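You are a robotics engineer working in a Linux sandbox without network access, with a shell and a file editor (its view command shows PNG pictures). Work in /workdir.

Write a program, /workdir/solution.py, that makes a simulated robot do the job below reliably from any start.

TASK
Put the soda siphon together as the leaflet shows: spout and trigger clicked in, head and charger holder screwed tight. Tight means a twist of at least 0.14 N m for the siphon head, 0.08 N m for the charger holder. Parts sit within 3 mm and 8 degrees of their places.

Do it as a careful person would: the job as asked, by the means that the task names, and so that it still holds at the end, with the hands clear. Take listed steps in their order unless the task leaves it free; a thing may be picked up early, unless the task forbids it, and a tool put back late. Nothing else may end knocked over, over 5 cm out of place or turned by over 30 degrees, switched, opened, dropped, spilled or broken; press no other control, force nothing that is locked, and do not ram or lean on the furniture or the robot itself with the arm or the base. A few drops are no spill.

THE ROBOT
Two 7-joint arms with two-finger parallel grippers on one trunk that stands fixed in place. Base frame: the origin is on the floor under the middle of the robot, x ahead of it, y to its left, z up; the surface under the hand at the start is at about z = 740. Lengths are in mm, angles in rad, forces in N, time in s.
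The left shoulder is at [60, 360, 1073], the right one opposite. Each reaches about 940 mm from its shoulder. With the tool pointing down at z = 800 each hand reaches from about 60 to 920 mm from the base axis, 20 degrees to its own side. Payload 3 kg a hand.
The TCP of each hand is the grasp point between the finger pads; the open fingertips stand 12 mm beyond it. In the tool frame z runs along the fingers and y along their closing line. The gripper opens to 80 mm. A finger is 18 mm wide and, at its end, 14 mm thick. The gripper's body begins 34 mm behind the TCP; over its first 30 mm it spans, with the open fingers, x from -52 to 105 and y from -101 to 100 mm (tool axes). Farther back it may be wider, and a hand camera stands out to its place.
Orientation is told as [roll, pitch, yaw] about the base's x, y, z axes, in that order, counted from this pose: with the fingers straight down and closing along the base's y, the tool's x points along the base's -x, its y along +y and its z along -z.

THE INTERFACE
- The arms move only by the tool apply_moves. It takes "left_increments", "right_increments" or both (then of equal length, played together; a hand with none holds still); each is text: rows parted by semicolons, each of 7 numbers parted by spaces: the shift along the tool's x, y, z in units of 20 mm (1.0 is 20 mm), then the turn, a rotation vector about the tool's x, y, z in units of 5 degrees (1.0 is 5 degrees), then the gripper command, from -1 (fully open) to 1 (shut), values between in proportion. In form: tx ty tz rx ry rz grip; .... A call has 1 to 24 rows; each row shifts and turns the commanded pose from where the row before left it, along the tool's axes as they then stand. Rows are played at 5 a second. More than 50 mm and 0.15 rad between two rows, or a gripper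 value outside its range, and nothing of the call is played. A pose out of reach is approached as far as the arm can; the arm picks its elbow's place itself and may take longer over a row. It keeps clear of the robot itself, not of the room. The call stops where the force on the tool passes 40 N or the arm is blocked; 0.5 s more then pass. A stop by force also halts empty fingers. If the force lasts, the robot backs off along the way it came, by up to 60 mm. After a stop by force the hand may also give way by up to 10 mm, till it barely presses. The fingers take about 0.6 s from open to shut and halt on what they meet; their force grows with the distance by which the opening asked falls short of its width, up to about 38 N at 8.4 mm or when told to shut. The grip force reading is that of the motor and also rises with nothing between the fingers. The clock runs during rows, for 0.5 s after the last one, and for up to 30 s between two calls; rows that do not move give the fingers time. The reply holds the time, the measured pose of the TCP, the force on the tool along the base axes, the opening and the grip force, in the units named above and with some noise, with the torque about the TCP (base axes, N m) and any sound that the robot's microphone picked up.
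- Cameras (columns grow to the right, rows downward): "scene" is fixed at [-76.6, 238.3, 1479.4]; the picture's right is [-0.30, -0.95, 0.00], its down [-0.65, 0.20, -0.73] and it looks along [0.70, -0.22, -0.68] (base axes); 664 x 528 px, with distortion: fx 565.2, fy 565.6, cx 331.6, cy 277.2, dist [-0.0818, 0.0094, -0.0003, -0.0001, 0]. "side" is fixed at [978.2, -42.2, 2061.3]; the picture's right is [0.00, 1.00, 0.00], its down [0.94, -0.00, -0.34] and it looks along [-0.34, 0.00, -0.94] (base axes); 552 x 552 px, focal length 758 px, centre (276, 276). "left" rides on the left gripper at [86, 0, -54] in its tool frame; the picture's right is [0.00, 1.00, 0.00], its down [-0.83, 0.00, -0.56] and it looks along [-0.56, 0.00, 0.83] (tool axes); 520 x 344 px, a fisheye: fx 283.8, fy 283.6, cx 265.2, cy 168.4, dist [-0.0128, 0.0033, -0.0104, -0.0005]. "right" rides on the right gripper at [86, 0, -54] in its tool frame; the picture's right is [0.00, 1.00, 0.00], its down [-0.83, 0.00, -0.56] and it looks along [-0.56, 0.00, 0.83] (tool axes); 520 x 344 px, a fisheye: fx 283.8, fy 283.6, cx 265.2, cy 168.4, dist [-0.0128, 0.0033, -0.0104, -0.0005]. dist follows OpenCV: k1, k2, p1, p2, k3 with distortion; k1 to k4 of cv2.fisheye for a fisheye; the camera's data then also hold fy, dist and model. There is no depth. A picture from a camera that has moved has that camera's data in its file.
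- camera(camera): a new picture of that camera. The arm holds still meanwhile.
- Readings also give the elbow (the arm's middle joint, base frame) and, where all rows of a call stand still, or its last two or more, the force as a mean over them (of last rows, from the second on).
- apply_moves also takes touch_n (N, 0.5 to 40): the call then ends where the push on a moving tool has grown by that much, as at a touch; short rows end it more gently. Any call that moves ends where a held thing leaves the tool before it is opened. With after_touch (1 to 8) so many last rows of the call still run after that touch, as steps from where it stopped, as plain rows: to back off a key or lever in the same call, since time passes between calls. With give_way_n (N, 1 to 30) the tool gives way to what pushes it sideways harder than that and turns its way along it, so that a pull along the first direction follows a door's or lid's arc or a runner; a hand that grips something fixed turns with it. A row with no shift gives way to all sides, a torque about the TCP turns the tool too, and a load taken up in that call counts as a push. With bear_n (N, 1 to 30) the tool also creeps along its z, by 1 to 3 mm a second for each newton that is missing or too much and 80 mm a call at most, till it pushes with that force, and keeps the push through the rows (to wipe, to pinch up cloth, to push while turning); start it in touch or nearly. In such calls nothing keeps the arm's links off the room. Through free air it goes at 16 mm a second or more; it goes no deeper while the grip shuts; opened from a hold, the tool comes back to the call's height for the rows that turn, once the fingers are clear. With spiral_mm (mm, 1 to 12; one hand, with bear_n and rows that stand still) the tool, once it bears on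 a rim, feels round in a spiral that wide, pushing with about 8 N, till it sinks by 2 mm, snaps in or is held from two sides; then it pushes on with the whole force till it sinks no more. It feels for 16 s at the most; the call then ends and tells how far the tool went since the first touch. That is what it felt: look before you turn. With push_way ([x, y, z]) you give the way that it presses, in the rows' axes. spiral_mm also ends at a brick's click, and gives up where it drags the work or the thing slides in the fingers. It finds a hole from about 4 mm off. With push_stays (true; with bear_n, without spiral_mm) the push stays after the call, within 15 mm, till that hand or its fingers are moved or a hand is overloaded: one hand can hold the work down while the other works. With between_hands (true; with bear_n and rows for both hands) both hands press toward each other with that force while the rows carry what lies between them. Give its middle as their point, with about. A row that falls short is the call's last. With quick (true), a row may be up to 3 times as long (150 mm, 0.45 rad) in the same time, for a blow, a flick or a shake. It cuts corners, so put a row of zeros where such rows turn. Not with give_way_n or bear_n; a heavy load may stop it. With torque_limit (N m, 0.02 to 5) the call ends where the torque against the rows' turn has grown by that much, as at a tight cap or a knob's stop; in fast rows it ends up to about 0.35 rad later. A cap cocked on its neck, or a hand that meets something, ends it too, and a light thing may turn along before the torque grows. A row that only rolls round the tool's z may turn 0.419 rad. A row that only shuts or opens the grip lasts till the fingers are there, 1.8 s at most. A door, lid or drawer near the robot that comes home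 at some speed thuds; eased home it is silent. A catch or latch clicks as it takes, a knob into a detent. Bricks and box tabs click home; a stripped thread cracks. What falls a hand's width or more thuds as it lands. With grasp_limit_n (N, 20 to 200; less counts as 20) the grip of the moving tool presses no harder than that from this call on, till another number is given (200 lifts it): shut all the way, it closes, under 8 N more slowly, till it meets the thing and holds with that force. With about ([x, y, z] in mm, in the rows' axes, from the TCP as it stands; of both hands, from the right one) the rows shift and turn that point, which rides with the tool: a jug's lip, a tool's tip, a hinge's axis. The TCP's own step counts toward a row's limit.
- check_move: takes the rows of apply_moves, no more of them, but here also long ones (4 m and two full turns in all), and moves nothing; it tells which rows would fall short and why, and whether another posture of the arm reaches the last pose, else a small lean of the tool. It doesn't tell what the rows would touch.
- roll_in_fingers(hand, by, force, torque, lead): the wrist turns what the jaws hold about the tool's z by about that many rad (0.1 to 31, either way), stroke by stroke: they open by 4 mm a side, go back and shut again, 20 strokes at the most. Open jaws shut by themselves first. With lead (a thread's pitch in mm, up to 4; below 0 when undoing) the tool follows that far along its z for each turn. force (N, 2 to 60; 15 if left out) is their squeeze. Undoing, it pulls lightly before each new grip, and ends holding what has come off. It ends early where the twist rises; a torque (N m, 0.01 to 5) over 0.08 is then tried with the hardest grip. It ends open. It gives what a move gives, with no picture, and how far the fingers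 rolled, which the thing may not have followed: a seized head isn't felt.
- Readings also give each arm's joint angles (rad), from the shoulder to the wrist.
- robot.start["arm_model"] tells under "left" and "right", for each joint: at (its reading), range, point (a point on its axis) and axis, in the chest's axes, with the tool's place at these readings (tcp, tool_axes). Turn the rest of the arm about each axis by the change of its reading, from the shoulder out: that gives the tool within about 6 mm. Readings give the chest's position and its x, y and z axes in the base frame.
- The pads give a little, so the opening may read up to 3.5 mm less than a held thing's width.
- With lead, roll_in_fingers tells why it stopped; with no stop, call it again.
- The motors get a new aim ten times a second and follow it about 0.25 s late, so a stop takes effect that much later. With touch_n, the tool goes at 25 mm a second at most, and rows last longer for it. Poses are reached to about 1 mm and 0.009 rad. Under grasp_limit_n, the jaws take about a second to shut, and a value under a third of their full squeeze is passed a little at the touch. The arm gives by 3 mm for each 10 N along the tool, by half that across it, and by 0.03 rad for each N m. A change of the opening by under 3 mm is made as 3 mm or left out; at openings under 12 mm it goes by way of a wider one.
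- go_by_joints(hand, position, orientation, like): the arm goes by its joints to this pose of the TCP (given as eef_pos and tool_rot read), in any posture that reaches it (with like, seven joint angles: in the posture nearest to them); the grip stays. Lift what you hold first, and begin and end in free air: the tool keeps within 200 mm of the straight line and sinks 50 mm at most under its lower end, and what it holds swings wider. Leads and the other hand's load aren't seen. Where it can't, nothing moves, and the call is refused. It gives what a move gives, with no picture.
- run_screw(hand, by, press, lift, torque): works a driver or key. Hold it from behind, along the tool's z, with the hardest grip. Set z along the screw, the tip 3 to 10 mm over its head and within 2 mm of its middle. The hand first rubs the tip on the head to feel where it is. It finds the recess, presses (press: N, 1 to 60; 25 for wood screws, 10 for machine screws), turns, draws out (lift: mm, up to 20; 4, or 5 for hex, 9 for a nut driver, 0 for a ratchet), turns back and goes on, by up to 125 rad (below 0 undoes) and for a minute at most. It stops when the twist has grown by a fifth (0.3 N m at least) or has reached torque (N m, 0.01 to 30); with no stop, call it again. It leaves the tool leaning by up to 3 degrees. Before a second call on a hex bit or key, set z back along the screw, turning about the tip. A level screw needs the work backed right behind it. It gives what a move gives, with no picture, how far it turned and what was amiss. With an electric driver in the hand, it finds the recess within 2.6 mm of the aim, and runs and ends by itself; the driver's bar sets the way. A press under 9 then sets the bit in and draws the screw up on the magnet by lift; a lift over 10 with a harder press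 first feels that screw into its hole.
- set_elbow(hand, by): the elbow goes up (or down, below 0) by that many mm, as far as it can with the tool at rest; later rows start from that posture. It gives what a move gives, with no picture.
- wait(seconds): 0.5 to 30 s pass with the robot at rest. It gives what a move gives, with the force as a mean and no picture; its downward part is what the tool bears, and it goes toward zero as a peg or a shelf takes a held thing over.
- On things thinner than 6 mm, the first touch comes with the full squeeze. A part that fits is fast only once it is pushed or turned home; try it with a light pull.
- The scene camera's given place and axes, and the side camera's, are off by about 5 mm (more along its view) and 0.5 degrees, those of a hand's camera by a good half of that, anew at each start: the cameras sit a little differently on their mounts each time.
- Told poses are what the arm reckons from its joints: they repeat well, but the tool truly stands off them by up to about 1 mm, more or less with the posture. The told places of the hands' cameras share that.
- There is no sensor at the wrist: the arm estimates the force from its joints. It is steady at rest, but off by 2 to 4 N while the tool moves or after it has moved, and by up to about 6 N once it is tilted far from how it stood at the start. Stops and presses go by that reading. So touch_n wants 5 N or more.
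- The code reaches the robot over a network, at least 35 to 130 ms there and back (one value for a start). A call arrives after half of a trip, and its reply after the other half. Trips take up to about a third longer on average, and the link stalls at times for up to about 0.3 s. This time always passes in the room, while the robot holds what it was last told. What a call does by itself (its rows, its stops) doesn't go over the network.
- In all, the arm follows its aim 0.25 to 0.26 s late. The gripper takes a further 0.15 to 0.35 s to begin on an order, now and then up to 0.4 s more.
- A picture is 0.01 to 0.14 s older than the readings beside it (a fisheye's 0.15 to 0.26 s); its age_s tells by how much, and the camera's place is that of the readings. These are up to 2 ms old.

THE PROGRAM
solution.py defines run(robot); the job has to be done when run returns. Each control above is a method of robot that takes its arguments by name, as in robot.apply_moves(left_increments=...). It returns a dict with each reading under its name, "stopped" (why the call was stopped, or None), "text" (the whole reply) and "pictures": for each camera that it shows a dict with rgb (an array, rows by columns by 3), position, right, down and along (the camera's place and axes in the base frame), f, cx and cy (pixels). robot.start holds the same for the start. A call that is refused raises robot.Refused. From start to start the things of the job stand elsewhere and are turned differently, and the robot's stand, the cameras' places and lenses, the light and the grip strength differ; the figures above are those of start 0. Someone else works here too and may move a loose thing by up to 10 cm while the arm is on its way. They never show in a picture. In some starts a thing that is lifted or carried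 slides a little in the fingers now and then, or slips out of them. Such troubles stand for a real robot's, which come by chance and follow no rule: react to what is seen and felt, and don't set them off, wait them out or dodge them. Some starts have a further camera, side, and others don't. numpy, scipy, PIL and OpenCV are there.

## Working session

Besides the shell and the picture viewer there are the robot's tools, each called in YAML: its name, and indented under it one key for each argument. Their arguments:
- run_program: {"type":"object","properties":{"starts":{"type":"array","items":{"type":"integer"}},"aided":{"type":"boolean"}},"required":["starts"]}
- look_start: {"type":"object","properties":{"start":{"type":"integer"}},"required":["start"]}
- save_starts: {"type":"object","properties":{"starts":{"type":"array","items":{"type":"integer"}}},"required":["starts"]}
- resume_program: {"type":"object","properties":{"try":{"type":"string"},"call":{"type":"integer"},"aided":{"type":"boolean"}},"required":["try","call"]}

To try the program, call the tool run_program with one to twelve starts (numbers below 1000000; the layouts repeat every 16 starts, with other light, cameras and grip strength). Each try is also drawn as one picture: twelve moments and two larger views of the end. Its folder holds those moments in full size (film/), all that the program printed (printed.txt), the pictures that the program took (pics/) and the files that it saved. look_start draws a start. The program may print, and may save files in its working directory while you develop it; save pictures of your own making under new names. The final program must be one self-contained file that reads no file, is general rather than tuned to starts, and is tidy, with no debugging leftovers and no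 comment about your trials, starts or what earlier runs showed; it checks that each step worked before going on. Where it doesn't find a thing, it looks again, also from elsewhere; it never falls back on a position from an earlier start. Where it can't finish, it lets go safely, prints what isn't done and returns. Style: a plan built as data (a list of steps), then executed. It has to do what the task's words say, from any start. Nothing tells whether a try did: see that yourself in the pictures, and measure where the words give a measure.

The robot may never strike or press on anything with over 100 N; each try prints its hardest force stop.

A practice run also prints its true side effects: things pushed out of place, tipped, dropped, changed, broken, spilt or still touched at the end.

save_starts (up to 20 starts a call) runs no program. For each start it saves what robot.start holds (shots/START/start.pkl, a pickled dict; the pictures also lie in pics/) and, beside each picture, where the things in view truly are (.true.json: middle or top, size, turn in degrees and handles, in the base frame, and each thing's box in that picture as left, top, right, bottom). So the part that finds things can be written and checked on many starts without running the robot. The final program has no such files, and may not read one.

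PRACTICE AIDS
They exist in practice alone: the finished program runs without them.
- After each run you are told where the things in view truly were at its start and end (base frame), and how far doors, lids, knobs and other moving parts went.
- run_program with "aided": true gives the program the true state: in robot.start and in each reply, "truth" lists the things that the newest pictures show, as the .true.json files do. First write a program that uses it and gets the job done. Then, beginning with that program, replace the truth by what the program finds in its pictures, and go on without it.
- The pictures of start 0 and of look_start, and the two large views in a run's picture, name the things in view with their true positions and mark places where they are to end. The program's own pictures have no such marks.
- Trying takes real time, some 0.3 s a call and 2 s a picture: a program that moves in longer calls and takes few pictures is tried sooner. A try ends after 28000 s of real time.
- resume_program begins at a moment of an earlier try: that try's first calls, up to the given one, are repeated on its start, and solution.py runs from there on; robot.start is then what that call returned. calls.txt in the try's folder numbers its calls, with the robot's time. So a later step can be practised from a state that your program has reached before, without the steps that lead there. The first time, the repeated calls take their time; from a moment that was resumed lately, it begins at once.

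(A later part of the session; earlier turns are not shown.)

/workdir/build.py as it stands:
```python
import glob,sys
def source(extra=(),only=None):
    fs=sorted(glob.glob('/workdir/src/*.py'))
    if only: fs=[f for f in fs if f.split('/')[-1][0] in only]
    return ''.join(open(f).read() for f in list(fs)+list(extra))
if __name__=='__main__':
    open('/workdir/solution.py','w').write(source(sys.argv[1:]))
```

```bash
cd /workdir && cat src/j_fitter.py dbg.py
```

```text
# ---------------------------------------------------------------- putting parts in, and screwing them tight

SNAP_PUSHES = (8, 12, 16, 22, 28)
RUNNING_PUSH, TIGHTENING_PUSH = 15, 26  # the push keeps the bottle from turning along
STOP_TWIST = 0.25
LAST_DEGREES = 60.0


def top_grips(name, place, height):
    """Poses of a tool that points down a part's axis."""
    return np.array([place @ shift(z=height) @ turn(Z, spin) @ pose(axes=axes_zy(-Z, X))
                     for spin in range(0, 360, 20 if name in ROUND else 180)])


class Fitter:
    """Joins the parts to the siphon."""

    def __init__(self, porter):
        self.porter, self.scout, self.pilot = porter, porter.scout, porter.pilot
        self.body, self.scene = porter.body, porter.scene
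        self.turned = dict.fromkeys(JOINTS, 0.0)

    def survey(self):
        self.scout.survey()

    def home_like(self, name, place):
        """A part's place in the siphon, turned as the part is now unless it is keyed."""
        home = self.scene.home(name)
        return home if name in SOCKETS else home @ turn(Z, bearing((inverse(home) @ place)[:3, 0]))

    def misfit(self, name, place):
        """How far a part is above its place, how far beside it, and by how many degrees it is askew."""
        home = self.home_like(name, place)
        off = carry(inverse(home), place[:3, 3])
        return off[2], norm(off[:2]), np.degrees(norm(rotation_between(home, place)))

    def align(self, hand, planned):
        """Measures the held part and the siphon; gives the tool's pose for the part's place, and its floor."""
        views, load = self.scout.both_look(hand), self.pilot.loads[hand]
        self.scout.follow_load(hand, views)
        self.scout.follow_siphon(views)
        tool = self.home_like(load.name, self.pilot.held_place(hand)) @ inverse(load.seat)
        floor = self.porter.floors(load.name, tool[None], load.width)[0]
        if np.isnan(floor) or norm(rotation_between(tool, planned)) > 0.2 or norm((tool - planned)[:2, 3]) > 15:
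            raise Trouble(f"the {load.name} or the siphon has shifted")
        return tool, floor

    def push(self, hand, force, rows=4):
        down = self.body.tool(hand)[:3, :3].T @ -Z
        return self.pilot.arrive(hand, self.body.rest(hand, rows, bear_n=force, push_way=down.tolist()))

    def sink(self, hand, target, step):
        """Lowers a held part, with a light push where it catches; tells whether it got down."""
        for _ in range(3):
            met = self.pilot.feel(hand, [target], step, 5)
            if met and (self.body.tool(hand) - target)[2, 3] > 1.5:
                self.push(hand, 5, 3)
                self.pilot.ease(hand)
            if (self.body.tool(hand) - target)[2, 3] < 1.5:
                return True
        return False

    def lower(self, hand, tool, floor):
        """Takes a held part past the rims in its way; tells whether it got down to its floor."""
        load = self.pilot.loads[hand]
        mouths, tip = JOINTS[load.name].mouths, carry(load.seat, SHAPES[load.name].points[:, 2].min() * Z)
        for mouth, end in zip(mouths, [mouth + 2.5 for mouth in mouths[1:]] + [floor]):
            self.pilot.aim(hand, tip, carry(raised(tool, mouth + 2.5), tip))
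            past = max(mouth - 5, end)
            if not self.sink(hand, raised(tool, past), 1.5) or past > end and not self.sink(hand, raised(tool, end), 4):
                return False
        return True

    def snap(self, hand):
        heard = len(self.body.sounds)
        for force in SNAP_PUSHES:
            if self.push(hand, force) or any("snap" in sound for sound in self.body.sounds[heard:]):
                break
        self.pilot.ease(hand)

    def insert(self, name):
        """Fetches a part, lowers it into its place and lets go; tells with which hand."""
        route = self.porter.fetch(name)
        hand, joint, above = route.hand, JOINTS[name], JOINTS[name].mouths[0]
        self.pilot.park(OTHER[hand])
        self.pilot.enter(route)
        self.scout.watch(hand, carry(self.scene.home(name), (above + 0.15 * SHAPES[name].size[2]) * Z), route.poses[1:])
        tool, floor = self.align(hand, route.poses[-1])
        for _ in range(4):
            self.pilot.move(hand, [raised(tool, above + 7)], 6)
            tool, floor = self.align(hand, tool)
            self.pilot.move(hand, [raised(tool, above + 2.5)], 3)
            if self.lower(hand, tool, floor):
                if name in SOCKETS:
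                    self.snap(hand)
                self.porter.let_go(hand)
                return hand
        raise Trouble(f"the {name} does not go in")

    def hover(self, tools, balls, solids):
        """Brings a hand over the best of some poses on the siphon."""
        ways = np.stack([raised(tools, 45), tools], 1)
        route = best_route(route for hand in HANDS for route in self.pilot.routes(hand, ways, balls, solids))
        if not route:
            raise Trouble("no hand can get over the siphon")
        self.pilot.park(OTHER[route.hand])
        self.pilot.enter(route)
        return route

    def visit(self, name):
        """Posts one hand's shut fingers over a part in the siphon, and the other hand beside it."""
        place = self.home_like(name, self.scene.places[name])
        top = TENON + 5 if name in SOCKETS else SHAPES[name].size[2]
        tools = top_grips(name, place, top + FINGERTIP + 14)
        route = self.hover(tools, rider(0), self.scene.solids([name]))
        self.body.jaws(route.hand, 0)
        self.scout.watch(route.hand, carry(place, top * Z), [route.poses[1], raised(route.poses[2], -14)])
        return route

    def press(self, name):
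        """Pushes a part home with the fingertips; tells with which hand."""
        route = self.visit(name)
        self.pilot.feel(route.hand, [route.poses[2], raised(route.poses[2], -16)], 3, 5)
        self.push(route.hand, JOINTS[name].press, 6)
        self.pilot.move(route.hand, [route.poses[1]], 10)
        return route.hand

    def inspect(self, name, hand):
        """Measures a part that was let go on the siphon, and gives its misfit."""
        views = self.scout.both_look(hand)
        self.scout.follow_siphon(views)
        place = raised(self.home_like(name, self.scene.places[name]), JOINTS[name].rest * bool(JOINTS[name].pitch))
        found = self.scout.measure(name, place, views)
        if found.score < FOUND:
            self.scene.lose(name, raised(place, self.scene.table - place[2, 3]))
            raise Trouble(f"the {name} is not to be seen in its place")
        self.scene.lose(name, found.place)
        self.scout.sightings[name] = []
        return self.misfit(name, found.place)

    def put_in(self, name):
        self.scout.need("bottle")
        joint, held = JOINTS[name], any(self.pilot.loads.values())
        left_there = name in self.scene.away and not held and norm((self.scene.places[name] - self.scene.home(name))[:3, 3]) < 40
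        hand = self.visit(name).hand if left_there else self.insert(name)
        for pressed in range(3):
            above, beside, askew = self.inspect(name, hand)
            if above < joint.rest * bool(joint.pitch) + joint.slack and beside < 2.5 and askew < 7:
                self.scene.away.discard(name)
                self.scene.siphon.append(name)
                return
            if not joint.press or beside > 4 or pressed == 2:
                break
            hand = self.press(name)
        self.scene.away.discard(name)
        raise Trouble(f"the {name} sits {above:.1f} mm high, {beside:.1f} mm aside and {askew:.0f} degrees askew")

    def twist(self, hand, name, degrees, step, push, **options):
        """Turns a gripped part on; tells whether the twist grew."""
        before, _ = self.body.arms[hand].roll_room(self.body.joints(hand))
        stopped = self.body.roll(hand, degrees, step, bear_n=push, **options)
        self.turned[name] += self.body.arms[hand].roll_room(self.body.joints(hand))[0] - before
        if stopped and "torque" not in stopped:
            raise Trouble(f"the {hand} hand was stopped: {stopped}")
        return bool(stopped)

    def stroke(self, hand, name):
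        """Turns a gripped part as far as the wrist goes; tells whether it has come tight."""
        joint = JOINTS[name]
        while (room := self.body.arms[hand].roll_room(self.body.joints(hand))[1] - 20) > 10:
            running = 360 * joint.rest / joint.pitch - LAST_DEGREES - self.turned[name]
            if running > 10:
                stiff = self.twist(hand, name, min(room, running), 22.5, RUNNING_PUSH, torque_limit=STOP_TWIST)
            else:
                stiff = self.twist(hand, name, min(room, 90), 4, TIGHTENING_PUSH, torque_limit=STOP_TWIST)
            if stiff and self.twist(hand, name, 20, 2, TIGHTENING_PUSH, torque_limit=STOP_TWIST):
                return True
        return False

    def screw(self, name):
        self.scout.need("bottle")
        joint, pinch = JOINTS[name], PINCHES[name][0]
        span, height = pinch.width + CLEARANCE + 3, pinch.point[2] + 2
        swept = carry_balls([turn(Z, spin) for spin in range(0, 360, 30)], HAND_BALLS).reshape(-1, 4)
        route = self.hover(top_grips(name, self.scene.places[name], height), np.vstack([swept, finger_balls(span)]),
                           self.scene.solids([name]))
        hand, tight = route.hand, False
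        self.body.jaws(hand, span)
        while not tight:
            if self.turned[name] > 360 * (joint.rest / joint.pitch + 1):
                raise Trouble(f"the {name} does not come tight")
            self.scout.follow_siphon([self.body.look(hand)])
            room = self.body.arms[hand].roll_room(self.body.joints(hand))[0]
            grips = top_grips(name, self.scene.places[name], height)
            backs = [bearing((inverse(grip) @ self.body.tool(hand))[:3, 0]) % 360 for grip in grips]
            back = max(back - 360 * (back > room) for back in backs)
            self.body.roll(hand, -back)
            target = min(grips, key=lambda grip: norm(rotation_between(grip, self.body.tool(hand))))
            self.porter.reach_to(hand, target)
            turned = self.turned[name]
            try:
                if not self.porter.shut(hand, name, pinch.width):
                    raise Trouble(f"the {hand} hand missed the {name}")
                tight = self.stroke(hand, name)
            finally:
                spin = self.turned[name] - turned
                self.scene.places[name] = self.scene.places[name] @ turn(Z, -spin) @ shift(z=-joint.pitch * spin / 360)
                self.pilot.ease(hand)
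                self.body.jaws(hand, span)
                self.pilot.back_off(hand, 45)
        here = self.body.tool(hand)
        self.scout.watch(hand, self.scene.places[name][:3, 3] + 15 * Z, [here])
        views = self.scout.both_look(hand)
        self.scout.follow_siphon(views)
        above, _, askew = self.misfit(name, self.scout.measure(name, self.scene.places[name], views).place)
        if above > joint.slack or askew > 7:
            raise Trouble(f"the {name} is stiff but sits {above:.1f} mm high and {askew:.0f} degrees askew")

    def withdraw(self):
        """Takes both hands up into free air, a watching one first."""
        for hand in sorted(HANDS, key=lambda hand: hand not in self.pilot.exits):
            self.pilot.rise(hand)

    def empty_hands(self):
        for hand, load in self.pilot.loads.items():
            if load:
                self.porter.set_down(hand)

    def clear_away(self):
        self.withdraw()
        self.empty_hands()
        for hand in HANDS:
            self.pilot.park(hand)


# ---- development logging
import pickle, time, traceback, os
np.set_printoptions(precision=1, suppress=True, linewidth=220)
class D:
    n = 0; data = []; f = None; body = None; depth = 0; truth = {}; tag = ''; t0 = 0
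_NAMES = {'siphon bottle':'bottle','white filler sleeve':'sleeve','orange seal':'seal','dip tube':'tube','soda charger':'charger','siphon head':'head','steel spout':'spout','red trigger':'trigger','charger holder':'holder','drying block':'block'}
def L(*a):
    if D.f is None: D.f = open('log.txt', 'w')
    print(*a, file=D.f, flush=True)
def _P(T):
    return f"{T[:3,3]} z{np.round(T[:3,2],2).tolist()} yaw{bearing(T[:3,0]):.1f}"
_call = Body.call
def call(self, control, **a):
    D.n += 1; D.body = self
    try: r = _call(self, control, **a)
    except Refusal as e:
        L(D.n, 'REFUSED', str(e)[:300]); raise
    if control == 'camera':
        D.pic = r
    elif control != 'wait' or a['seconds'] != 0.5:
        hs = [h for h in HANDS if f'{h}_increments' in a or a.get('hand') == h] or HANDS
        opt = {k: v for k, v in a.items() if 'incre' not in k and k not in ('like','position','orientation','hand','push_way')}
        for h in hs:
            rows = a.get(f'{h}_increments', '').count(';') + 1
            L(f"{D.n} t{r['clock']:.0f} {control[:2]}{rows}", ' '.join(f'{k[:5]}={v}' for k, v in opt.items()), h[0], self.tool(h)[:3,3], np.degrees(r[h+'_tool_rot']), 'F', r[h+'_ft_force'], 'Mz', r[h+'_moment'][2], 'op', r[h+'_opening'], 'q7', round(r[h+'_joint angles'][6], 2), 'STOP ' + r['stopped'][:130] if r['stopped'] else '')
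        known = ('clock','chest','left_','right_','left joints','right joints','stopped in')
        for line in r['text'].split('\n'):
            if line.strip() and not line.startswith(known): L('     |', line[:200])
    for t in r.get('truth') or []:
        n = _NAMES.get(t['name'])
        if n:
            v = (t['centre'], t['yaw'], t['tilt'], t['foot_top_z'])
            if D.truth.get(n) != v: L('     T', n, *v)
            D.truth[n] = v
    return r
Body.call = call
_look = Body.look
def look(self, h):
    v = _look(self, h); v.n = D.n; v.fits = []
    L(D.n, 'look', h[0], 'view', len(D.data))
    D.data.append(dict(hand=h, tag=D.tag, n=D.n, pic=v.picture, tool=v.tool, frame=v.frame, opening=v.opening, truth=D.pic.get('truth'), fits=v.fits))
    return v
Body.look = look
def _trace(cls, name, show=None):
    old = getattr(cls, name)
    def new(self, *a, **k):
        L('>' * (D.depth + 1), name, *[x for x in a if isinstance(x, (str, int))]); D.depth += 1; t = time.process_time()
        try: r = old(self, *a, **k)
        except Trouble as e:
            if not hasattr(e, 'seen'): e.seen = 1; L('!!', name, e)
            raise
        finally: D.depth -= 1
        if show: L('   =', name, show(self, r, *a), f'cpu{time.process_time()-t:.0f}')
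        return r
    setattr(cls, name, new)
def _tilt(T): return round(angle_between(T[:3,2], -Z))
_trace(Scout, 'survey', lambda s, r: f"table {s.scene.table:.1f} " + ' '.join(f"{n}{carry(p, SHAPES[n].middle)}" for n, p in s.scene.places.items()))
_trace(Scout, 'spot', lambda s, r, n, *a: r and _P(s.scene.places[n]))
_trace(Scout, 'confirm', lambda s, r, *a: _P(r))
_trace(Scout, 'watch', lambda s, r, h, p, t: f"{norm((s.body.tool(OTHER[h]) @ CAMERA_MOUNT)[:3,3] - p):.0f}")
_trace(Porter, 'plan_pick', lambda s, r, n: f"{r[0].hand} tilt {_tilt(r[0].poses[-1])} merit {r[0].merit:.1f} w{r[1].width} ready {r[2]} handover {r[3] is not None}")
for _n in ('pick', 'hand_over', 'set_down', 'let_go'): _trace(Porter, _n)
for _n in ('insert', 'press', 'visit', 'snap', 'withdraw'): _trace(Fitter, _n)
_trace(Fitter, 'align', lambda s, r, h, p: f"floor {r[1]} tool {_P(r[0])} change {(r[0]-p)[:3,3]} {np.degrees(rotation_between(p, r[0]))}")
_trace(Fitter, 'lower', lambda s, r, *a: r)
_trace(Fitter, 'stroke', lambda s, r, h, n: f"{r} turned {s.turned[n]:.0f}")
_misfit = Fitter.misfit
def misfit(self, n, p):
    r = _misfit(self, n, p); L('   = misfit', n, np.round(r, 2).tolist()); return r
Fitter.misfit = misfit
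_SH = {id(s): n for n, s in SHAPES.items()}
_track = track
def track(shape, starts, shifts, views, *a, **k):
    r = _track(shape, starts, shifts, views, *a, **k); n = _SH[id(shape)]
    L(f'   track {n} {r.score:.2f} mid {carry(r.place, shape.middle)} {_P(r.place)} moved {(r.place - starts[0])[:3,3]} {np.degrees(rotation_between(starts[0], r.place))}')
    for v in views: getattr(v, 'fits', []).append((n, r.place))
    return r
_judged = judged
def judged(name, found, views, blockers):
    r = _judged(name, found, views, blockers)
    if len(views) <= 2:
        L(f'   judged {name} {found.score:.2f} {r.score:.2f}')
        if len(views) == 1: getattr(views[0], 'fits', []).append((name, r.place))
    return r
_carry_out = carry_out
def _state(f):
    sc, b, p, k = f.scene, f.body, f.pilot, f.scout
    return dict(table=sc.table, places=sc.places, away=sc.away, siphon=sc.siphon, clutter=[(c.frame, c.half) for c in sc.clutter], mounts=b.mounts, offsets=b.offsets, errors=b.errors, asked=b.asked,
                loads={h: l and (l.name, l.seat, l.width) for h, l in p.loads.items()}, parked=p.parked, exits=p.exits, middle=k.middle, ground=k.ground, turned=f.turned,
                sight={n: [(v.n if hasattr(v, 'n') else 0, v.picture, v.hand, v.tool, v.opening) for v in V[:4]] for n, V in k.sightings.items() if n not in sc.siphon}, start={k: v for k, v in b.robot.start.items() if k != 'pictures'})
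def carry_out(step, fitter):
    D.tag = step.text; L(f'==== {step.text} (after call {D.n})')
    if step is not PLAN[0]: pickle.dump(_state(fitter), open(f'state{D.n}.pkl', 'wb'))
    r = _carry_out(step, fitter)
    return r
_run = run
def _resumed(robot, path, index):
    st = pickle.load(open(path, 'rb'))
    for k in st['start']:
        if k not in robot.start: robot.start[k] = st['start'][k]
    f = Fitter(Porter(Scout(Pilot(Body(robot), Scene(st['table'], st['places'], st['away'], st['siphon'], [Solid(*c) for c in st['clutter']])))))
    b = f.body; b.mounts, b.offsets, b.errors, b.asked = st['mounts'], st['offsets'], st['errors'], st['asked']
    f.pilot.loads = {h: l and Load(*l) for h, l in st['loads'].items()}; f.pilot.parked = st['parked']; f.pilot.exits = st['exits']
    f.scout.middle, f.scout.ground, f.turned = st['middle'], st['ground'], st['turned']
    f.scout.sightings = {n: [View(p, h, t, o, b.mounts[h]) for _, p, h, t, o in V] for n, V in st['sight'].items()}
    for step in PLAN[index[0]:index[1]]:
        if not carry_out(step, f): break
    carry_out(LAST_STEP, f)
def run(robot):
    t = time.process_time()
    try:
        if 'RESUME' in globals(): _resumed(robot, *RESUME)
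        else: _run(robot)
    except Exception:
        L(traceback.format_exc()); print(traceback.format_exc()[-900:])
    finally:
        print(f"calls {D.n} clock {D.body.readings['clock']:.0f} cpu {time.process_time()-t:.0f} views {len(D.data)}")
        pickle.dump(D.data, open('data.pkl', 'wb'))
```

```bash
cd /workdir && ls runs | tail -12; cat lg.sh; cat ed.py; cat dev.py; cat pl1.py; cat pl2.py
```

```text
016_start24
016_start25
016_start26
016_start27
017_start28
017_start29
017_start30
017_start31
018_start16
018_start17
018_start20
018_start24
#!/bin/bash
# lg.sh run from to  : log lines between calls
awk -v a=$2 -v b=$3 '{ if ($1 ~ /^[0-9]+$/) n=$1; if (n>=a && n<=b) print }' runs/$1/log.txt | sed -e 's/  */ /g' -e 's/\[ /[/g' -e 's/ \]/]/g' -e 's/stopped in row//' -e 's/the force on the tool changed.*/touch/' -e 's/the torque grew.*/torque/' | cut -c1-${4:-190}
def sub(p,*pairs):
    p='/workdir/'+(p if p.startswith(('dbg','pl')) else 'src/'+p); s=open(p).read()
    for a,b in pairs:
        assert s.count(a)==1,(p,a,s.count(a)); s=s.replace(a,b)
    open(p,'w').write(s)
import build,pickle,time,sys,glob,json
exec(build.source(only=getattr(sys,'ONLY',None)))
np.set_printoptions(precision=2,suppress=True,linewidth=200)
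def mkviews(D):
    off={h:np.mean([d['pic']['position']-(pose(d['tool'][:3,3],axes_zy(d['pic']['along'],d['pic']['down'])@CAMERA_MOUNT[:3,:3].T)@CAMERA_MOUNT)[:3,3] for d in D if d['hand']==h],0) for h in HANDS}
    V=[]
    for d in D:
        p=d['pic']; T=pose(p['position']-off[d['hand']],axes_zy(p['along'],p['down']))@inverse(CAMERA_MOUNT)
        v=View(p,d['hand'],T,d.get('opening',80)); v.tag=d['tag']; v.truth=d.get('truth'); V.append(v)
    return V
def apply_cal(V,mounts,offs):
    for v in V:
        v.tool=pose(offs[v.hand])@v.tool; v.frame=v.tool@mounts[v.hand]; v.__dict__.pop('free',None)
def draw(view,shape,place,half=60,scale=4,blockers=(),centre=None,text=''):
    pts,px,n,w=view.outline(shape,place,blockers)
    c=view.project(carry(place,shape.middle) if centre is None else centre); x0,y0=np.round(c).astype(int)-half
    im=cv2.warpAffine(view.rgb[:,:,::-1],np.array([[scale,0,-(x0-0.5)*scale-0.5],[0,scale,-(y0-0.5)*scale-0.5]],float),(int(2*half*scale),int(2*half*scale)),flags=cv2.INTER_CUBIC)
    for p in px:
        q=(p-[x0-0.5,y0-0.5])*scale-0.5; cv2.circle(im,(int(round(q[0])),int(round(q[1]))),1,(0,255,0),-1)
    cv2.putText(im,text,(3,13),0,0.45,(0,255,255),1)
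    return im
def sheet(ims,out,cols):
    ims=list(ims)
    while len(ims)%cols: ims.append(ims[0]*0)
    cv2.imwrite(out,np.vstack([np.hstack(ims[i:i+cols]) for i in range(0,len(ims),cols)]))
def loadv(f):
    V=[]
    for d in pickle.load(open(f,'rb')):
        v=View(d['pic'],d['hand'],d['tool'],d['opening']); v.frame=d['frame']; v.tag=d['tag']; v.n=d['n']; v.truth=d.get('truth'); v.fits=d.get('fits',[]); V.append(v)
    return V
def drawfits(v,fits,half=100,scale=2.5,centre=None,text=''):
    c=v.project(np.array(centre,float)) if centre is not None else np.array([260,172]); x0,y0=np.round(c).astype(int)-half
    im=cv2.warpAffine(v.rgb[:,:,::-1],np.array([[scale,0,-(x0-0.5)*scale-0.5],[0,scale,-(y0-0.5)*scale-0.5]],float),(int(2*half*scale),int(2*half*scale)),flags=cv2.INTER_CUBIC)
    for k,(n,P) in enumerate(fits):
        for p in v.outline(SHAPES[n],P)[1]:
            q=(p-[x0-0.5,y0-0.5])*scale-0.5; cv2.circle(im,(int(round(q[0])),int(round(q[1]))),1,[(0,255,0),(255,0,255),(0,255,255),(255,255,0)][k%4],-1)
    cv2.putText(im,text,(3,13),0,0.45,(0,255,255),1)
    return im
NAMES={'siphon bottle':'bottle','white filler sleeve':'sleeve','orange seal':'seal','dip tube':'tube','soda charger':'charger','siphon head':'head','steel spout':'spout','red trigger':'trigger','charger holder':'holder','drying block':'block'}
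def survey_file(s): return glob.glob(f'/workdir/runs/01[67]_start{s}/data.pkl')[0]
def survey(s):
    import os
    V=loadv(survey_file(s)); f=f'/workdir/v/cal{s}.pkl'
    if not os.path.exists(f): pickle.dump(calibrate(V),open(f,'wb'))
    m,o,spots=pickle.load(open(f,'rb')); apply_cal(V,m,o); T={}
    for v in V:
        for t in v.truth or []: T[NAMES.get(t['name'],t['name']+str(round(t['yaw'],-1)))]=t
    return V,T,spots
import sys; sys.ONLY='abcdefghi'
from dev import *
def offline(s):
    st=pickle.load(open(f'shots/{s%16}/start.pkl','rb'))
    class R: start=st
    b=Body(R); z,P,C=pickle.load(open(f'v/scene{s}.pkl','rb')); sc=Scene(z,P,clutter=[Solid(f,h) for f,h in C]); k=Scout(Pilot(b,sc))
    k.ground=np.vstack([carry(p,SHAPES[n].middle)[:2] for n,p in P.items()]); return Porter(k)
def tilt(T): return round(angle_between(T[:3,2],-Z))
if __name__=='__main__':
  if len(sys.argv)==1:
    for n in PINCHES: G=grips(n); print(n,len(G),len({g.kind for g in G}),len({g.kind for g in G if g.final}))
  for s in map(int,sys.argv[1:]):
    po=offline(s); sc=po.scene; out=[]; t=time.time()
    for n in JOINTS:
        try:
            r,g,ready,taken=po.plan_pick(n); h=r.hand; o=f'{n[:3]} {h[0]}{tilt(r.poses[-1])} {r.merit:.0f}'
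            sc.away.add(n); po.pilot.loads[h]=Load(n,inverse(g.pose),g.width)
            if taken: po.meeting(h,taken); o+=' H'
            po.pilot.loads[h]=None
            if taken: h=OTHER[h]; g=taken
            if ready:
                w=po.way_in(h,n,inverse(g.pose),g.width); o+=f' >{tilt(w.poses[-1])} {w.merit:.0f}'; P=w.poses[-1]@inverse(g.pose); P[2,3]=sc.home(n)[2,3]
            else: o+=f' MOVE w{g.width}'; P=sc.home(n)
        except Trouble as e: o=f'{n}: {e}'.upper(); P=sc.home(n)
        po.pilot.loads=dict.fromkeys(HANDS); sc.note(n,P); sc.siphon.append(n); out.append(o)
    print(s,round(time.time()-t),' | '.join(out),flush=True)
from pl1 import *
CASES=[(18,'spout'),(19,'trigger'),(21,'seal'),(22,'spout'),(23,'seal'),(23,'spout'),(23,'trigger'),(26,'trigger'),(28,'seal'),(28,'trigger'),(29,'sleeve'),(29,'seal'),(29,'spout'),(29,'holder'),(30,'seal')]
def stage(s,n):
    po=offline(s); sc=po.scene
    for m in JOINTS:
        if m==n: break
        sc.note(m,sc.home(m)); sc.siphon.append(m)
    return po
def picture(s,n):
    po=stage(s,n); sc=po.scene; c=carry(sc.places[n],SHAPES[n].middle); im=np.full((320,320,3),255,np.uint8)
    g=lattice((-159.5,-159.5),(159.5,159.5),1).reshape(320,320,2)
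    for z,col in ((745,200),(765,160),(790,110),(850,60),(950,0)):
        p=np.dstack([c[0]-g[...,0],c[1]-g[...,1],np.full((320,320),z)])
        for k,S in enumerate((sc.clutter[:1],sc.hulls(set(sc.places)-{n}))):
            im[np.min([q.distance(p) for q in S],0)<0]=(255,col,col) if k==0 else (col,col,col)
    p[...,2]=c[2]; im[np.min([q.distance(p) for q in sc.hulls([n])],0)<0]=(0,0,255)
    for a in po.body.arms.values():
        d=unit((a.shoulder-c)[:2])*40; cv2.line(im,(160,160),(int(160-d[1]),int(160-d[0])),(0,160,0),1)
    cv2.putText(im,f"{s} {n} "+' '.join(f"{norm((a.shoulder-c)[:2]):.0f}" for a in po.body.arms.values()),(3,15),0,0.5,(0,0,200),1); cv2.rectangle(im,(0,0),(319,319),(0,0,0),1); return im
if __name__=='__main__':
  if sys.argv[1]=='p': sheet([picture(s,n) for s,n in CASES],sys.argv[2],4); sys.exit()
  for s,n in CASES[int(sys.argv[1])::2]:
    po=stage(s,n); sc=po.scene; c=carry(sc.places[n],SHAPES[n].middle); out=[]
    cnt=lambda:[len(po.ways_to(h,n)) for h in HANDS]
    for m in list(sc.places):
        if m!=n and m not in sc.siphon[1:] and norm((carry(sc.places[m],SHAPES[m].middle)-c)[:2])<220:
            G=sc.group(m); sc.away|=set(G); k=cnt(); sc.away-=set(G)
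            if sum(k): out.append((m,k))
    C=sc.clutter; sc.clutter=[]; out.append(('leaflet',cnt())); sc.clutter=C
    print(s,n,cnt(),out,flush=True)
```

```bash
cd /workdir && grep "====\|!!\|= lower\|misfit\|= stroke\|= plan_pick\|heard" runs/018_start20/log.txt | cut -c1-150; cat pl5.py
```

```text
==== find the parts (after call 0)
==== put the sleeve into the bottle's neck (after call 65)
   = plan_pick left tilt 0 merit 0.0 w30 ready True handover False cpu10
   = lower True cpu0
   = misfit sleeve [0.99, 0.68, 1.04]
==== put the seal into the neck (after call 101)
   = plan_pick right tilt 0 merit 0.0 w29.8 ready True handover False cpu3
!! align the seal or the siphon has shifted
   = plan_pick right tilt 0 merit -0.7 w29.8 ready True handover False cpu2
   = lower True cpu0
   = misfit seal [2.01, 1.41, 1.44]
   = misfit seal [1.33, 1.18, 1.4]
==== put the dip tube through the seal (after call 209)
   = plan_pick right tilt 0 merit -0.0 w17.8 ready True handover False cpu8
   = lower True cpu0
   = misfit tube [0.7, 1.57, 1.28]
==== set the head on the neck (after call 247)
   = plan_pick left tilt 0 merit 0.0 w49.8 ready True handover False cpu1
   = lower False cpu0
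   = lower True cpu0
   = misfit head [7.84, 0.45, 0.63]
   = plan_pick left tilt 1 merit -0.1 w49.8 ready True handover False cpu5
   = lower False cpu0
   = lower True cpu0
   = misfit head [7.75, 0.51, 0.58]
   = plan_pick left tilt 1 merit -0.1 w49.8 ready True handover False cpu5
   = lower False cpu0
   = lower False cpu0
   = lower True cpu0
   = misfit head [7.62, 0.29, 0.46]
   = plan_pick left tilt 0 merit -0.1 w49.8 ready True handover False cpu5
   = lower True cpu0
   = misfit head [7.08, 0.24, 0.37]
==== screw the head tight (after call 502)
   = stroke False turned 138 cpu0
   = stroke False turned 316 cpu0
   = stroke False turned 494 cpu0
   = stroke False turned 670 cpu0
   = stroke False turned 856 cpu0
   = stroke False turned 1015 cpu0
   = stroke True turned 1047 cpu0
   = misfit head [1.13, 0.19, 0.39]
==== click the spout in (after call 592)
   = plan_pick left tilt 3 merit -2.3 w7.6 ready True handover True cpu3
   = lower True cpu0
     | heard: snap
   = misfit spout [1.15, 2.4, 2.88]
   = misfit spout [1.25, 0.5, 3.27]
   = misfit spout [1.06, 0.67, 1.56]
==== click the trigger in (after call 680)
   = plan_pick left tilt 4 merit -3.9 w11.6 ready True handover True cpu3
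   = lower True cpu0
     | heard: snap
   = misfit trigger [1.06, 1.13, 3.2]
==== stand the charger in the head (after call 737)
   = plan_pick left tilt 0 merit -1.1 w17.8 ready True handover False cpu2
   = lower True cpu0
   = misfit charger [-0.06, 1.41, 1.65]
==== set the holder over the charger (after call 775)
   = plan_pick left tilt 45 merit -4.5 w29.6 ready True handover False cpu6
   = lower False cpu0
   = lower False cpu0
   = lower True cpu0
   = misfit holder [4.5, 0.29, 0.74]
==== screw the holder tight (after call 869)
   = stroke False turned 261 cpu0
   = stroke False turned 520 cpu0
   = stroke False turned 780 cpu0
   = stroke False turned 1044 cpu0
   = stroke True turned 1084 cpu0
   = misfit holder [-2.69, 2.04, 2.23]
==== take the hands clear (after call 939)
from pl2 import *
for s,n in [(18,'spout'),(23,'spout'),(29,'seal'),(30,'seal')]:
    po=stage(s,n); sc=po.scene; P=sc.places[n]; res=[]
    print(s,n,carry(P,SHAPES[n].middle).round(),'bottle',sc.places['bottle'][:2,3].round(),'block',sc.places['block'][:2,3].round())
    parts={m:sc.hulls([m]) for m in sc.places if m!=n}; parts['leaf']=sc.clutter[:1]; parts['behind']=sc.clutter[1:]
    for k,pin in enumerate(PINCHES[n]):
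        G=[g for g in grips(n) if g.width==pin.width and norm(carry(inverse(g.pose),pin.point))<12 and (P@g.pose)[2,2]<-0.55 and abs((P@g.pose)[2,1])<0.2]
        if not G: continue
        c=pose(carry(P,pin.point))
        for sk in ((0,5,10) if spins_unseen(n,P) else (0,-10,10,-20,20,-35,35,-50,50)):
            T=np.array([c@turn(Z,sk)@inverse(c)@P@g.pose for g in G])
            w=pin.width if spins_unseen(n,P) else (pin.width+min(18,pin.width)*abs(np.sin(np.radians(sk))))/np.cos(np.radians(sk))
            R=rider(min(w+13,80)); B=carry_balls(T,R); low=(B[...,2]-B[...,3]).min(1)-sc.table; T[:,2,3]+=np.clip(0.6-low,0,2); T=T[low>-1.4]
            if not len(T): continue
            T=T[gap_to(sc.hulls([n]),carry_balls(T,R))>1]
            for h in HANDS:
                arm=po.body.arms[h]; U=T[arm.stretch(T)<718] if len(T) else T
                if not len(U): continue
                q,ok=arm.solve(U); U,q=U[ok],q[ok]
                if not len(U): continue
                gh={m:gap_to(S,carry_balls(U,R)) for m,S in parts.items()}; gl={m:gap_to(S,arm.balls(q)) for m,S in parts.items()}
                tot=np.min(list(gh.values())+list(gl.values()),0); i=tot.argmax()
                res.append((round(float(tot[i]),1),h[0],k,sk,tilt(U[i]),round(float(arm.margin(q)[i]),2),{m:round(g[i]) for m,g in gh.items() if g[i]<10},{m:round(g[i]) for m,g in gl.items() if g[i]<15},q[i].round(2).tolist()))
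    for r in sorted(res,key=lambda r:-r[0])[:3]: print('   ',*r)
```

```bash
cd /workdir && ./lg.sh 018_start20 262 320 170
```

```text
262 t467 ap12 l [406.1 99.5 1105.6] [0. -0.1 -91.4] F [0.7, -0.5, -1.4] Mz -0.14 op 49.5 q7 -0.96 
 T head [405.0, 97.0, 1102.0] 180.0 0 [1074.0, 1131.0]
263 t468 go1 l [414.7 -42.2 1105.4] [-0.1 -0.1 -90.3] F [-0.1, 0.5, -0.7] Mz -0.09 op 49.5 q7 -0.73 
 T head [414.0, -44.0, 1103.0] -179.0 0 [1075.0, 1131.0]
264 t470 ap5 l [414.3 -40.8 986.4] [-0.1 -0.1 -89.8] F [0.3, -0.5, 1.0] Mz 0.04 op 49.5 q7 -0.72 
 T head [414.0, -43.0, 984.0] -179.0 0 [956.0, 1012.0]
>> watch left
265 t472 ap1 r [300. -520.4 1252.6] [-0.1 0. -0.1] F [1.4, 0.8, 1.3] Mz 0.05 op 80.1 q7 -0.57 
 T head [414.0, -43.0, 985.0] -179.0 0 [956.0, 1013.0]
266 t476 go1 r [597.5 -147. 1088.5] [0.1 -30.8 150.1] F [2.2, 0.2, -0.1] Mz 0.18 op 80.1 q7 -2.42 
 T head [414.0, -43.0, 984.0] -179.0 0 [956.0, 1013.0]
267 t477 ap5 r [545. -117.6 1059.5] [0. -30.7 150.] F [1.5, 0.1, 0.4] Mz 0.1 op 80.1 q7 -2.4 
 = watch 280 cpu1
>> align left
 T head [414.0, -43.0, 985.0] -179.0 0 [956.0, 1013.0]
269 look l view 55
271 look r view 56
 track head 0.61 mid [414.6 -43.7 984.5] [414.6 -41.8 956.5] z[-0.0, 0.0, 1.0] yaw1.0 moved [0.5 -1. -0.6] [0. -0.1 0.8]
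 track bottle 0.59 mid [413.8 -42.5 828.4] [413.8 -42.5 738.4] z[0.0, 0.0, 1.0] yaw0.0 moved [0. -1.2 0.] [0. 0. 0.]
 = align floor 6.0 tool [413.3 -41.5 934.] z[-0.0, -0.0, -1.0] yaw90.2 change [-0.4 -0.1 -5.4] [0.1 -0. -0.2] cpu1
272 t482 ap3 l [413.1 -42. 973.7] [-0.1 -0.1 -89.8] F [1.0, -1.0, 1.0] Mz 0.02 op 49.5 q7 -0.72 
 T head [413.0, -44.0, 971.0] -179.0 0 [943.0, 999.0]
>> align left
274 look l view 57
276 look r view 58
 track head 0.58 mid [414.3 -45.2 971.2] [414.2 -43.3 943.2] z[0.0, 0.0, 1.0] yaw1.0 moved [-0.1 -0.3 -0.2] [-0. 0.1 0.]
 track bottle 0.59 mid [414.2 -42.7 828.6] [414.2 -42.7 738.6] z[0.0, 0.0, 1.0] yaw0.0 moved [0.5 -0.1 0.2] [0. 0. 0.]
 = align floor 6.0 tool [413.8 -41.4 934.4] z[0.0, 0.0, -1.0] yaw90.2 change [0.5 0.1 0.4] [-0.1 0. -0.] cpu1
277 t487 ap2 l [413.4 -41.4 968.] [-0.1 -0.1 -89.8] F [1.3, 0.0, 0.5] Mz 0.16 op 49.5 q7 -0.72 
 T head [412.0, -44.0, 965.0] -179.0 0 [937.0, 993.0]
>> lower left
278 t488 ap1 l [414.1 -40.6 969.] [-0.1 -0.1 -89.8] F [1.0, -0.5, -0.1] Mz 0.03 op 49.5 q7 -0.72 
 T head [413.0, -43.0, 966.0] -179.0 0 [938.0, 994.0]
279 t488 ap1 l [413.9 -42. 968.5] [-0.1 -0.1 -89.8] F [1.3, 0.3, -0.4] Mz 0.06 op 49.5 q7 -0.72 
 T head [413.0, -44.0, 966.0] -179.0 0 [938.0, 994.0]
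280 t489 ap1 l [413.9 -40.5 969.5] [-0.1 -0.1 -89.8] F [1.1, -0.4, -0.2] Mz -0.03 op 49.5 q7 -0.72 
 T head [413.0, -43.0, 967.0] -179.0 0 [938.0, 995.0]
281 t490 ap1 l [413.7 -41.9 968.9] [-0.1 -0.1 -89.8] F [1.4, -0.4, 0.1] Mz -0.1 op 49.5 q7 -0.72 
 T head [413.0, -44.0, 966.0] -179.0 0 [938.0, 994.0]
282 t492 ap6 touch=5 l [414.2 -41.3 961.] [0.3 0.3 -89.8] F [0.4, -0.6, 0.7] Mz 0.01 op 49.5 q7 -0.7 
 T head [413.0, -44.0, 958.0] -179.0 0 [930.0, 987.0]
283 t493 ap3 touch=5 l [413.5 -40.7 952.2] [-0.1 -0.1 -89.8] F [1.3, -0.8, 0.8] Mz 0.06 op 49.5 q7 -0.71 
 T head [413.0, -43.0, 949.0] -179.0 0 [921.0, 977.0]
284 t494 ap1 l [414.2 -41.2 951.9] [-0.1 -0.1 -89.8] F [0.7, -0.4, 0.8] Mz 0.07 op 49.5 q7 -0.71 
 T head [413.0, -44.0, 949.0] -179.0 0 [921.0, 977.0]
285 t496 ap6 touch=5 l [413.4 -41.6 944.] [-0.1 -0.1 -89.8] F [0.0, -0.2, 0.9] Mz -0.03 op 49.5 q7 -0.71 
 T bottle [412.0, -42.0, 830.0] -35.0 0 [740.0, 920.0]
 T tube [412.0, -42.0, 846.0] 44.0 0 [755.0, 937.0]
 T head [412.0, -44.0, 941.0] -179.0 0 [913.0, 969.0]
286 t497 ap1 touch=5 l [413.1 -41.4 941.9] [0. -0.1 -89.8] F [-0.7, -0.2, 1.8] Mz -0.03 op 49.5 q7 -0.71 STOP  1 (left hand): touch
 T sleeve [411.0, -42.0, 883.0] 175.0 0 [851.0, 914.0]
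 T seal [411.0, -42.0, 919.0] 122.0 0 [914.0, 923.0]
 T tube [411.0, -42.0, 846.0] 44.0 0 [755.0, 937.0]
 T head [412.0, -44.0, 939.0] -179.0 0 [911.0, 967.0]
287 t498 wa1 secon=0.8 l [413.2 -41.4 941.9] [-0.1 -0.1 -89.8] F [-0.8, -0.1, 2.0] Mz -0.03 op 49.5 q7 -0.71 
287 t498 wa1 secon=0.8 r [544.3 -117.9 1060.1] [0. -30.8 150.] F [1.7, -0.1, 0.2] Mz 0.12 op 80.1 q7 -2.4 
288 t500 ap3 bear_=5 l [413.1 -41.4 941.9] [0. -0.1 -89.8] F [-1.0, 0.4, 4.7] Mz -0.01 op 49.5 q7 -0.71 
289 t501 ap1 touch=5 l [413.3 -41.6 941.9] [0. 0. -89.8] F [-0.3, -0.4, 1.4] Mz -0.09 op 49.5 q7 -0.71 STOP  1 (left hand): touch
 T seal [412.0, -42.0, 919.0] 122.0 0 [914.0, 923.0]
290 t502 wa1 secon=0.8 l [413.6 -41.9 942.] [-0.1 0.1 -89.8] F [0.1, -0.8, 1.3] Mz -0.1 op 49.5 q7 -0.71 
290 t502 wa1 secon=0.8 r [544.4 -117.9 1060.] [0. -30.8 150.] F [1.8, -0.1, 0.1] Mz 0.12 op 80.1 q7 -2.4 
 T head [413.0, -44.0, 939.0] -179.0 0 [911.0, 967.0]
291 t503 ap3 bear_=5 l [413.4 -41.7 942.] [0. 0.1 -89.8] F [0.0, -0.6, 3.8] Mz -0.12 op 49.5 q7 -0.71 
 T head [412.0, -44.0, 939.0] -179.0 0 [911.0, 967.0]
292 t504 ap1 touch=5 l [413.6 -41.9 942.] [-0.1 0.2 -89.8] F [0.2, -0.7, 1.5] Mz -0.13 op 49.5 q7 -0.71 STOP  1 (left hand): touch
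 T head [413.0, -44.0, 939.0] -179.0 0 [911.0, 967.0]
293 t506 wa1 secon=0.8 l [412.9 -41.9 942.] [0. 0.2 -89.8] F [0.9, -0.7, 1.1] Mz -0.04 op 49.5 q7 -0.7 
293 t506 wa1 secon=0.8 r [544.4 -117.9 1060.1] [0. -30.8 150.] F [1.8, 0.0, 0.1] Mz 0.12 op 80.1 q7 -2.4 
 T bottle [412.0, -42.0, 830.0] -34.0 0 [740.0, 920.0]
 T seal [411.0, -42.0, 919.0] 123.0 0 [914.0, 923.0]
 T tube [411.0, -42.0, 846.0] 45.0 0 [755.0, 937.0]
 T head [412.0, -44.0, 939.0] -179.0 0 [911.0, 967.0]
294 t507 ap3 bear_=5 l [413.1 -41.9 942.2] [0. 0.2 -89.8] F [0.1, 0.3, 5.3] Mz -0.04 op 49.5 q7 -0.7 
 T sleeve [411.0, -43.0, 883.0] 175.0 0 [851.0, 914.0]
 T head [412.0, -45.0, 939.0] -179.0 0 [911.0, 967.0]
295 t508 ap1 l [413.2 -41.9 942.2] [0. 0.2 -89.8] F [0.6, -0.4, 1.4] Mz -0.05 op 49.5 q7 -0.7 
 = lower False cpu0
296 t510 ap6 l [413.6 -41.2 973.4] [0. 0. -89.8] F [1.6, -1.2, -1.7] Mz -0.2 op 49.5 q7 -0.71 
 T bottle [407.0, -39.0, 830.0] -34.0 0 [740.0, 920.0]
 T sleeve [407.0, -39.0, 882.0] 174.0 0 [851.0, 914.0]
 T seal [408.0, -39.0, 918.0] 118.0 0 [914.0, 923.0]
 T tube [407.0, -39.0, 846.0] 48.0 0 [755.0, 937.0]
 T head [413.0, -44.0, 971.0] -179.0 0 [942.0, 999.0]
>> align left
 T head [412.0, -44.0, 970.0] -179.0 0 [942.0, 999.0]
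298 look l view 59
300 look r view 60
 track head 0.59 mid [413.3 -44.3 970.3] [413.1 -42.3 942.3] z[0.0, 0.0, 1.0] yaw0.8 moved [-0.1 0.1 0.1] [-0.2 0.1 -0.2]
 track bottle 0.57 mid [407.9 -40.3 828.5] [407.9 -40.3 738.5] z[0.0, 0.0, 1.0] yaw0.0 moved [-6.3 2.3 -0.1] [0. 0. 0.]
 = align floor 6.0 tool [407.5 -39.3 934.2] z[0.0, 0.0, -1.0] yaw90.2 change [-6.3 2.1 -0.2] [-0.1 0.2 0.] cpu1
301 t515 ap3 l [407.5 -39.6 969.] [0. 0. -89.8] F [0.4, -0.6, 0.0] Mz -0.06 op 49.5 q7 -0.71 
 T head [407.0, -42.0, 966.0] -179.0 0 [938.0, 994.0]
>> lower left
302 t515 ap1 l [407.6 -39.5 969.] [0. 0. -89.8] F [0.5, -0.6, 0.0] Mz -0.07 op 49.5 q7 -0.71 
303 t517 ap6 touch=5 l [407.6 -40. 960.9] [0.3 0.4 -89.8] F [0.0, 0.3, 1.3] Mz 0.11 op 49.5 q7 -0.7 
 T head [407.0, -42.0, 958.0] -179.0 0 [930.0, 986.0]
304 t518 ap3 touch=5 l [407.9 -38.3 951.9] [0. 0. -89.8] F [0.8, 0.4, 1.3] Mz -0.03 op 49.5 q7 -0.71 
 T head [407.0, -41.0, 949.0] -179.0 0 [921.0, 977.0]
305 t519 ap1 l [407.7 -39.8 951.5] [0. 0. -89.8] F [0.1, 0.7, 1.1] Mz 0.0 op 49.5 q7 -0.7 
 T head [407.0, -42.0, 949.0] -179.0 0 [921.0, 977.0]
306 t520 ap1 l [407.7 -38.2 951.2] [0. 0. -89.8] F [0.2, 0.0, 0.4] Mz 0.01 op 49.5 q7 -0.71 
 T head [407.0, -41.0, 949.0] -179.0 0 [920.0, 977.0]
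307 t521 ap1 l [407.6 -40. 952.2] [0. 0. -89.8] F [0.3, 0.9, -0.4] Mz -0.14 op 49.5 q7 -0.7 
 T head [407.0, -42.0, 949.0] -179.0 0 [921.0, 978.0]
308 t522 ap1 l [407. -39.3 951.8] [0. 0. -89.8] F [1.0, 0.2, -0.2] Mz -0.14 op 49.5 q7 -0.7 
 T head [407.0, -42.0, 949.0] -179.0 0 [921.0, 977.0]
309 t524 ap6 touch=5 l [407.6 -38.9 944.1] [0.3 0.4 -89.8] F [0.9, -0.2, 1.0] Mz 0.06 op 49.5 q7 -0.69 
 T head [407.0, -41.0, 941.0] -179.0 0 [913.0, 970.0]
310 t525 ap1 touch=5 l [408.4 -39.3 941.8] [0.1 0.3 -89.8] F [-0.1, 0.1, 1.9] Mz 0.01 op 49.5 q7 -0.7 STOP  1 (left hand): touch
 T sleeve [407.0, -39.0, 883.0] 174.0 0 [851.0, 914.0]
 T seal [408.0, -40.0, 919.0] 118.0 0 [914.0, 923.0]
 T head [408.0, -42.0, 939.0] -179.0 0 [911.0, 967.0]
311 t526 wa1 secon=0.8 l [408. -39. 941.7] [0.2 0.2 -89.8] F [0.0, 0.4, 1.0] Mz -0.04 op 49.5 q7 -0.7 
311 t526 wa1 secon=0.8 r [544.3 -117.9 1060.2] [0. -30.8 150.] F [1.6, 0.2, 0.6] Mz 0.14 op 80.1 q7 -2.4 
 T seal [408.0, -39.0, 919.0] 118.0 0 [914.0, 923.0]
 T tube [407.0, -38.0, 846.0] 48.0 0 [755.0, 937.0]
 T head [408.0, -41.0, 939.0] -179.0 0 [911.0, 967.0]
 = lower True cpu0
>> let_go left
312 t527 ap1 l [408. -39. 941.7] [0.2 0.2 -89.8] F [1.4, -0.9, 1.1] Mz -0.01 op 64.7 q7 -0.7 
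 T sleeve [407.0, -39.0, 882.0] 174.0 0 [851.0, 914.0]
 T seal [408.0, -39.0, 918.0] 118.0 0 [914.0, 923.0]
 T head [407.0, -41.0, 939.0] -179.0 0 [911.0, 967.0]
313 t529 ap4 l [408.2 -38.8 996.8] [0.2 0.1 -89.8] F [1.4, -0.3, -0.9] Mz -0.06 op 64.7 q7 -0.71 
315 look l view 61
317 look r view 62
 track bottle 0.43 mid [408. -39.7 828.1] [408. -39.7 738.1] z[0.0, 0.0, 1.0] yaw0.0 moved [0.1 0.6 -0.4] [0. 0. 0.]
 track head 0.59 mid [408.3 -41.5 939.] [408.1 -39.3 911.] z[0.01, -0.01, 1.0] yaw1.0 moved [0.1 0.4 1.8] [0.5 0.4 0.2]
 judged head 0.59 0.59
 = misfit head [7.84, 0.45, 0.63]
> withdraw
318 t533 ap3 r [596.8 -147.4 1060.1] [0. -30.8 150.] F [0.9, 0.4, -0.3] Mz 0.15 op 80.1 q7 -2.44 
319 t534 ap3 r [596.7 -147.1 1088.4] [0. -30.8 150.] F [1.6, 0.5, -0.5] Mz 0.06 op 80.1 q7 -2.42 
320 t536 ap6 l [408.3 -39.1 1087.6] [0.3 0.1 -89.8] F [-0.2, -0.6, -1.3] Mz -0.18 op 64.7 q7 -0.72 
> insert head
>> plan_pick head
 = plan_pick left tilt 1 merit -0.1 w49.8 ready True handover False cpu5
>> pick head
```

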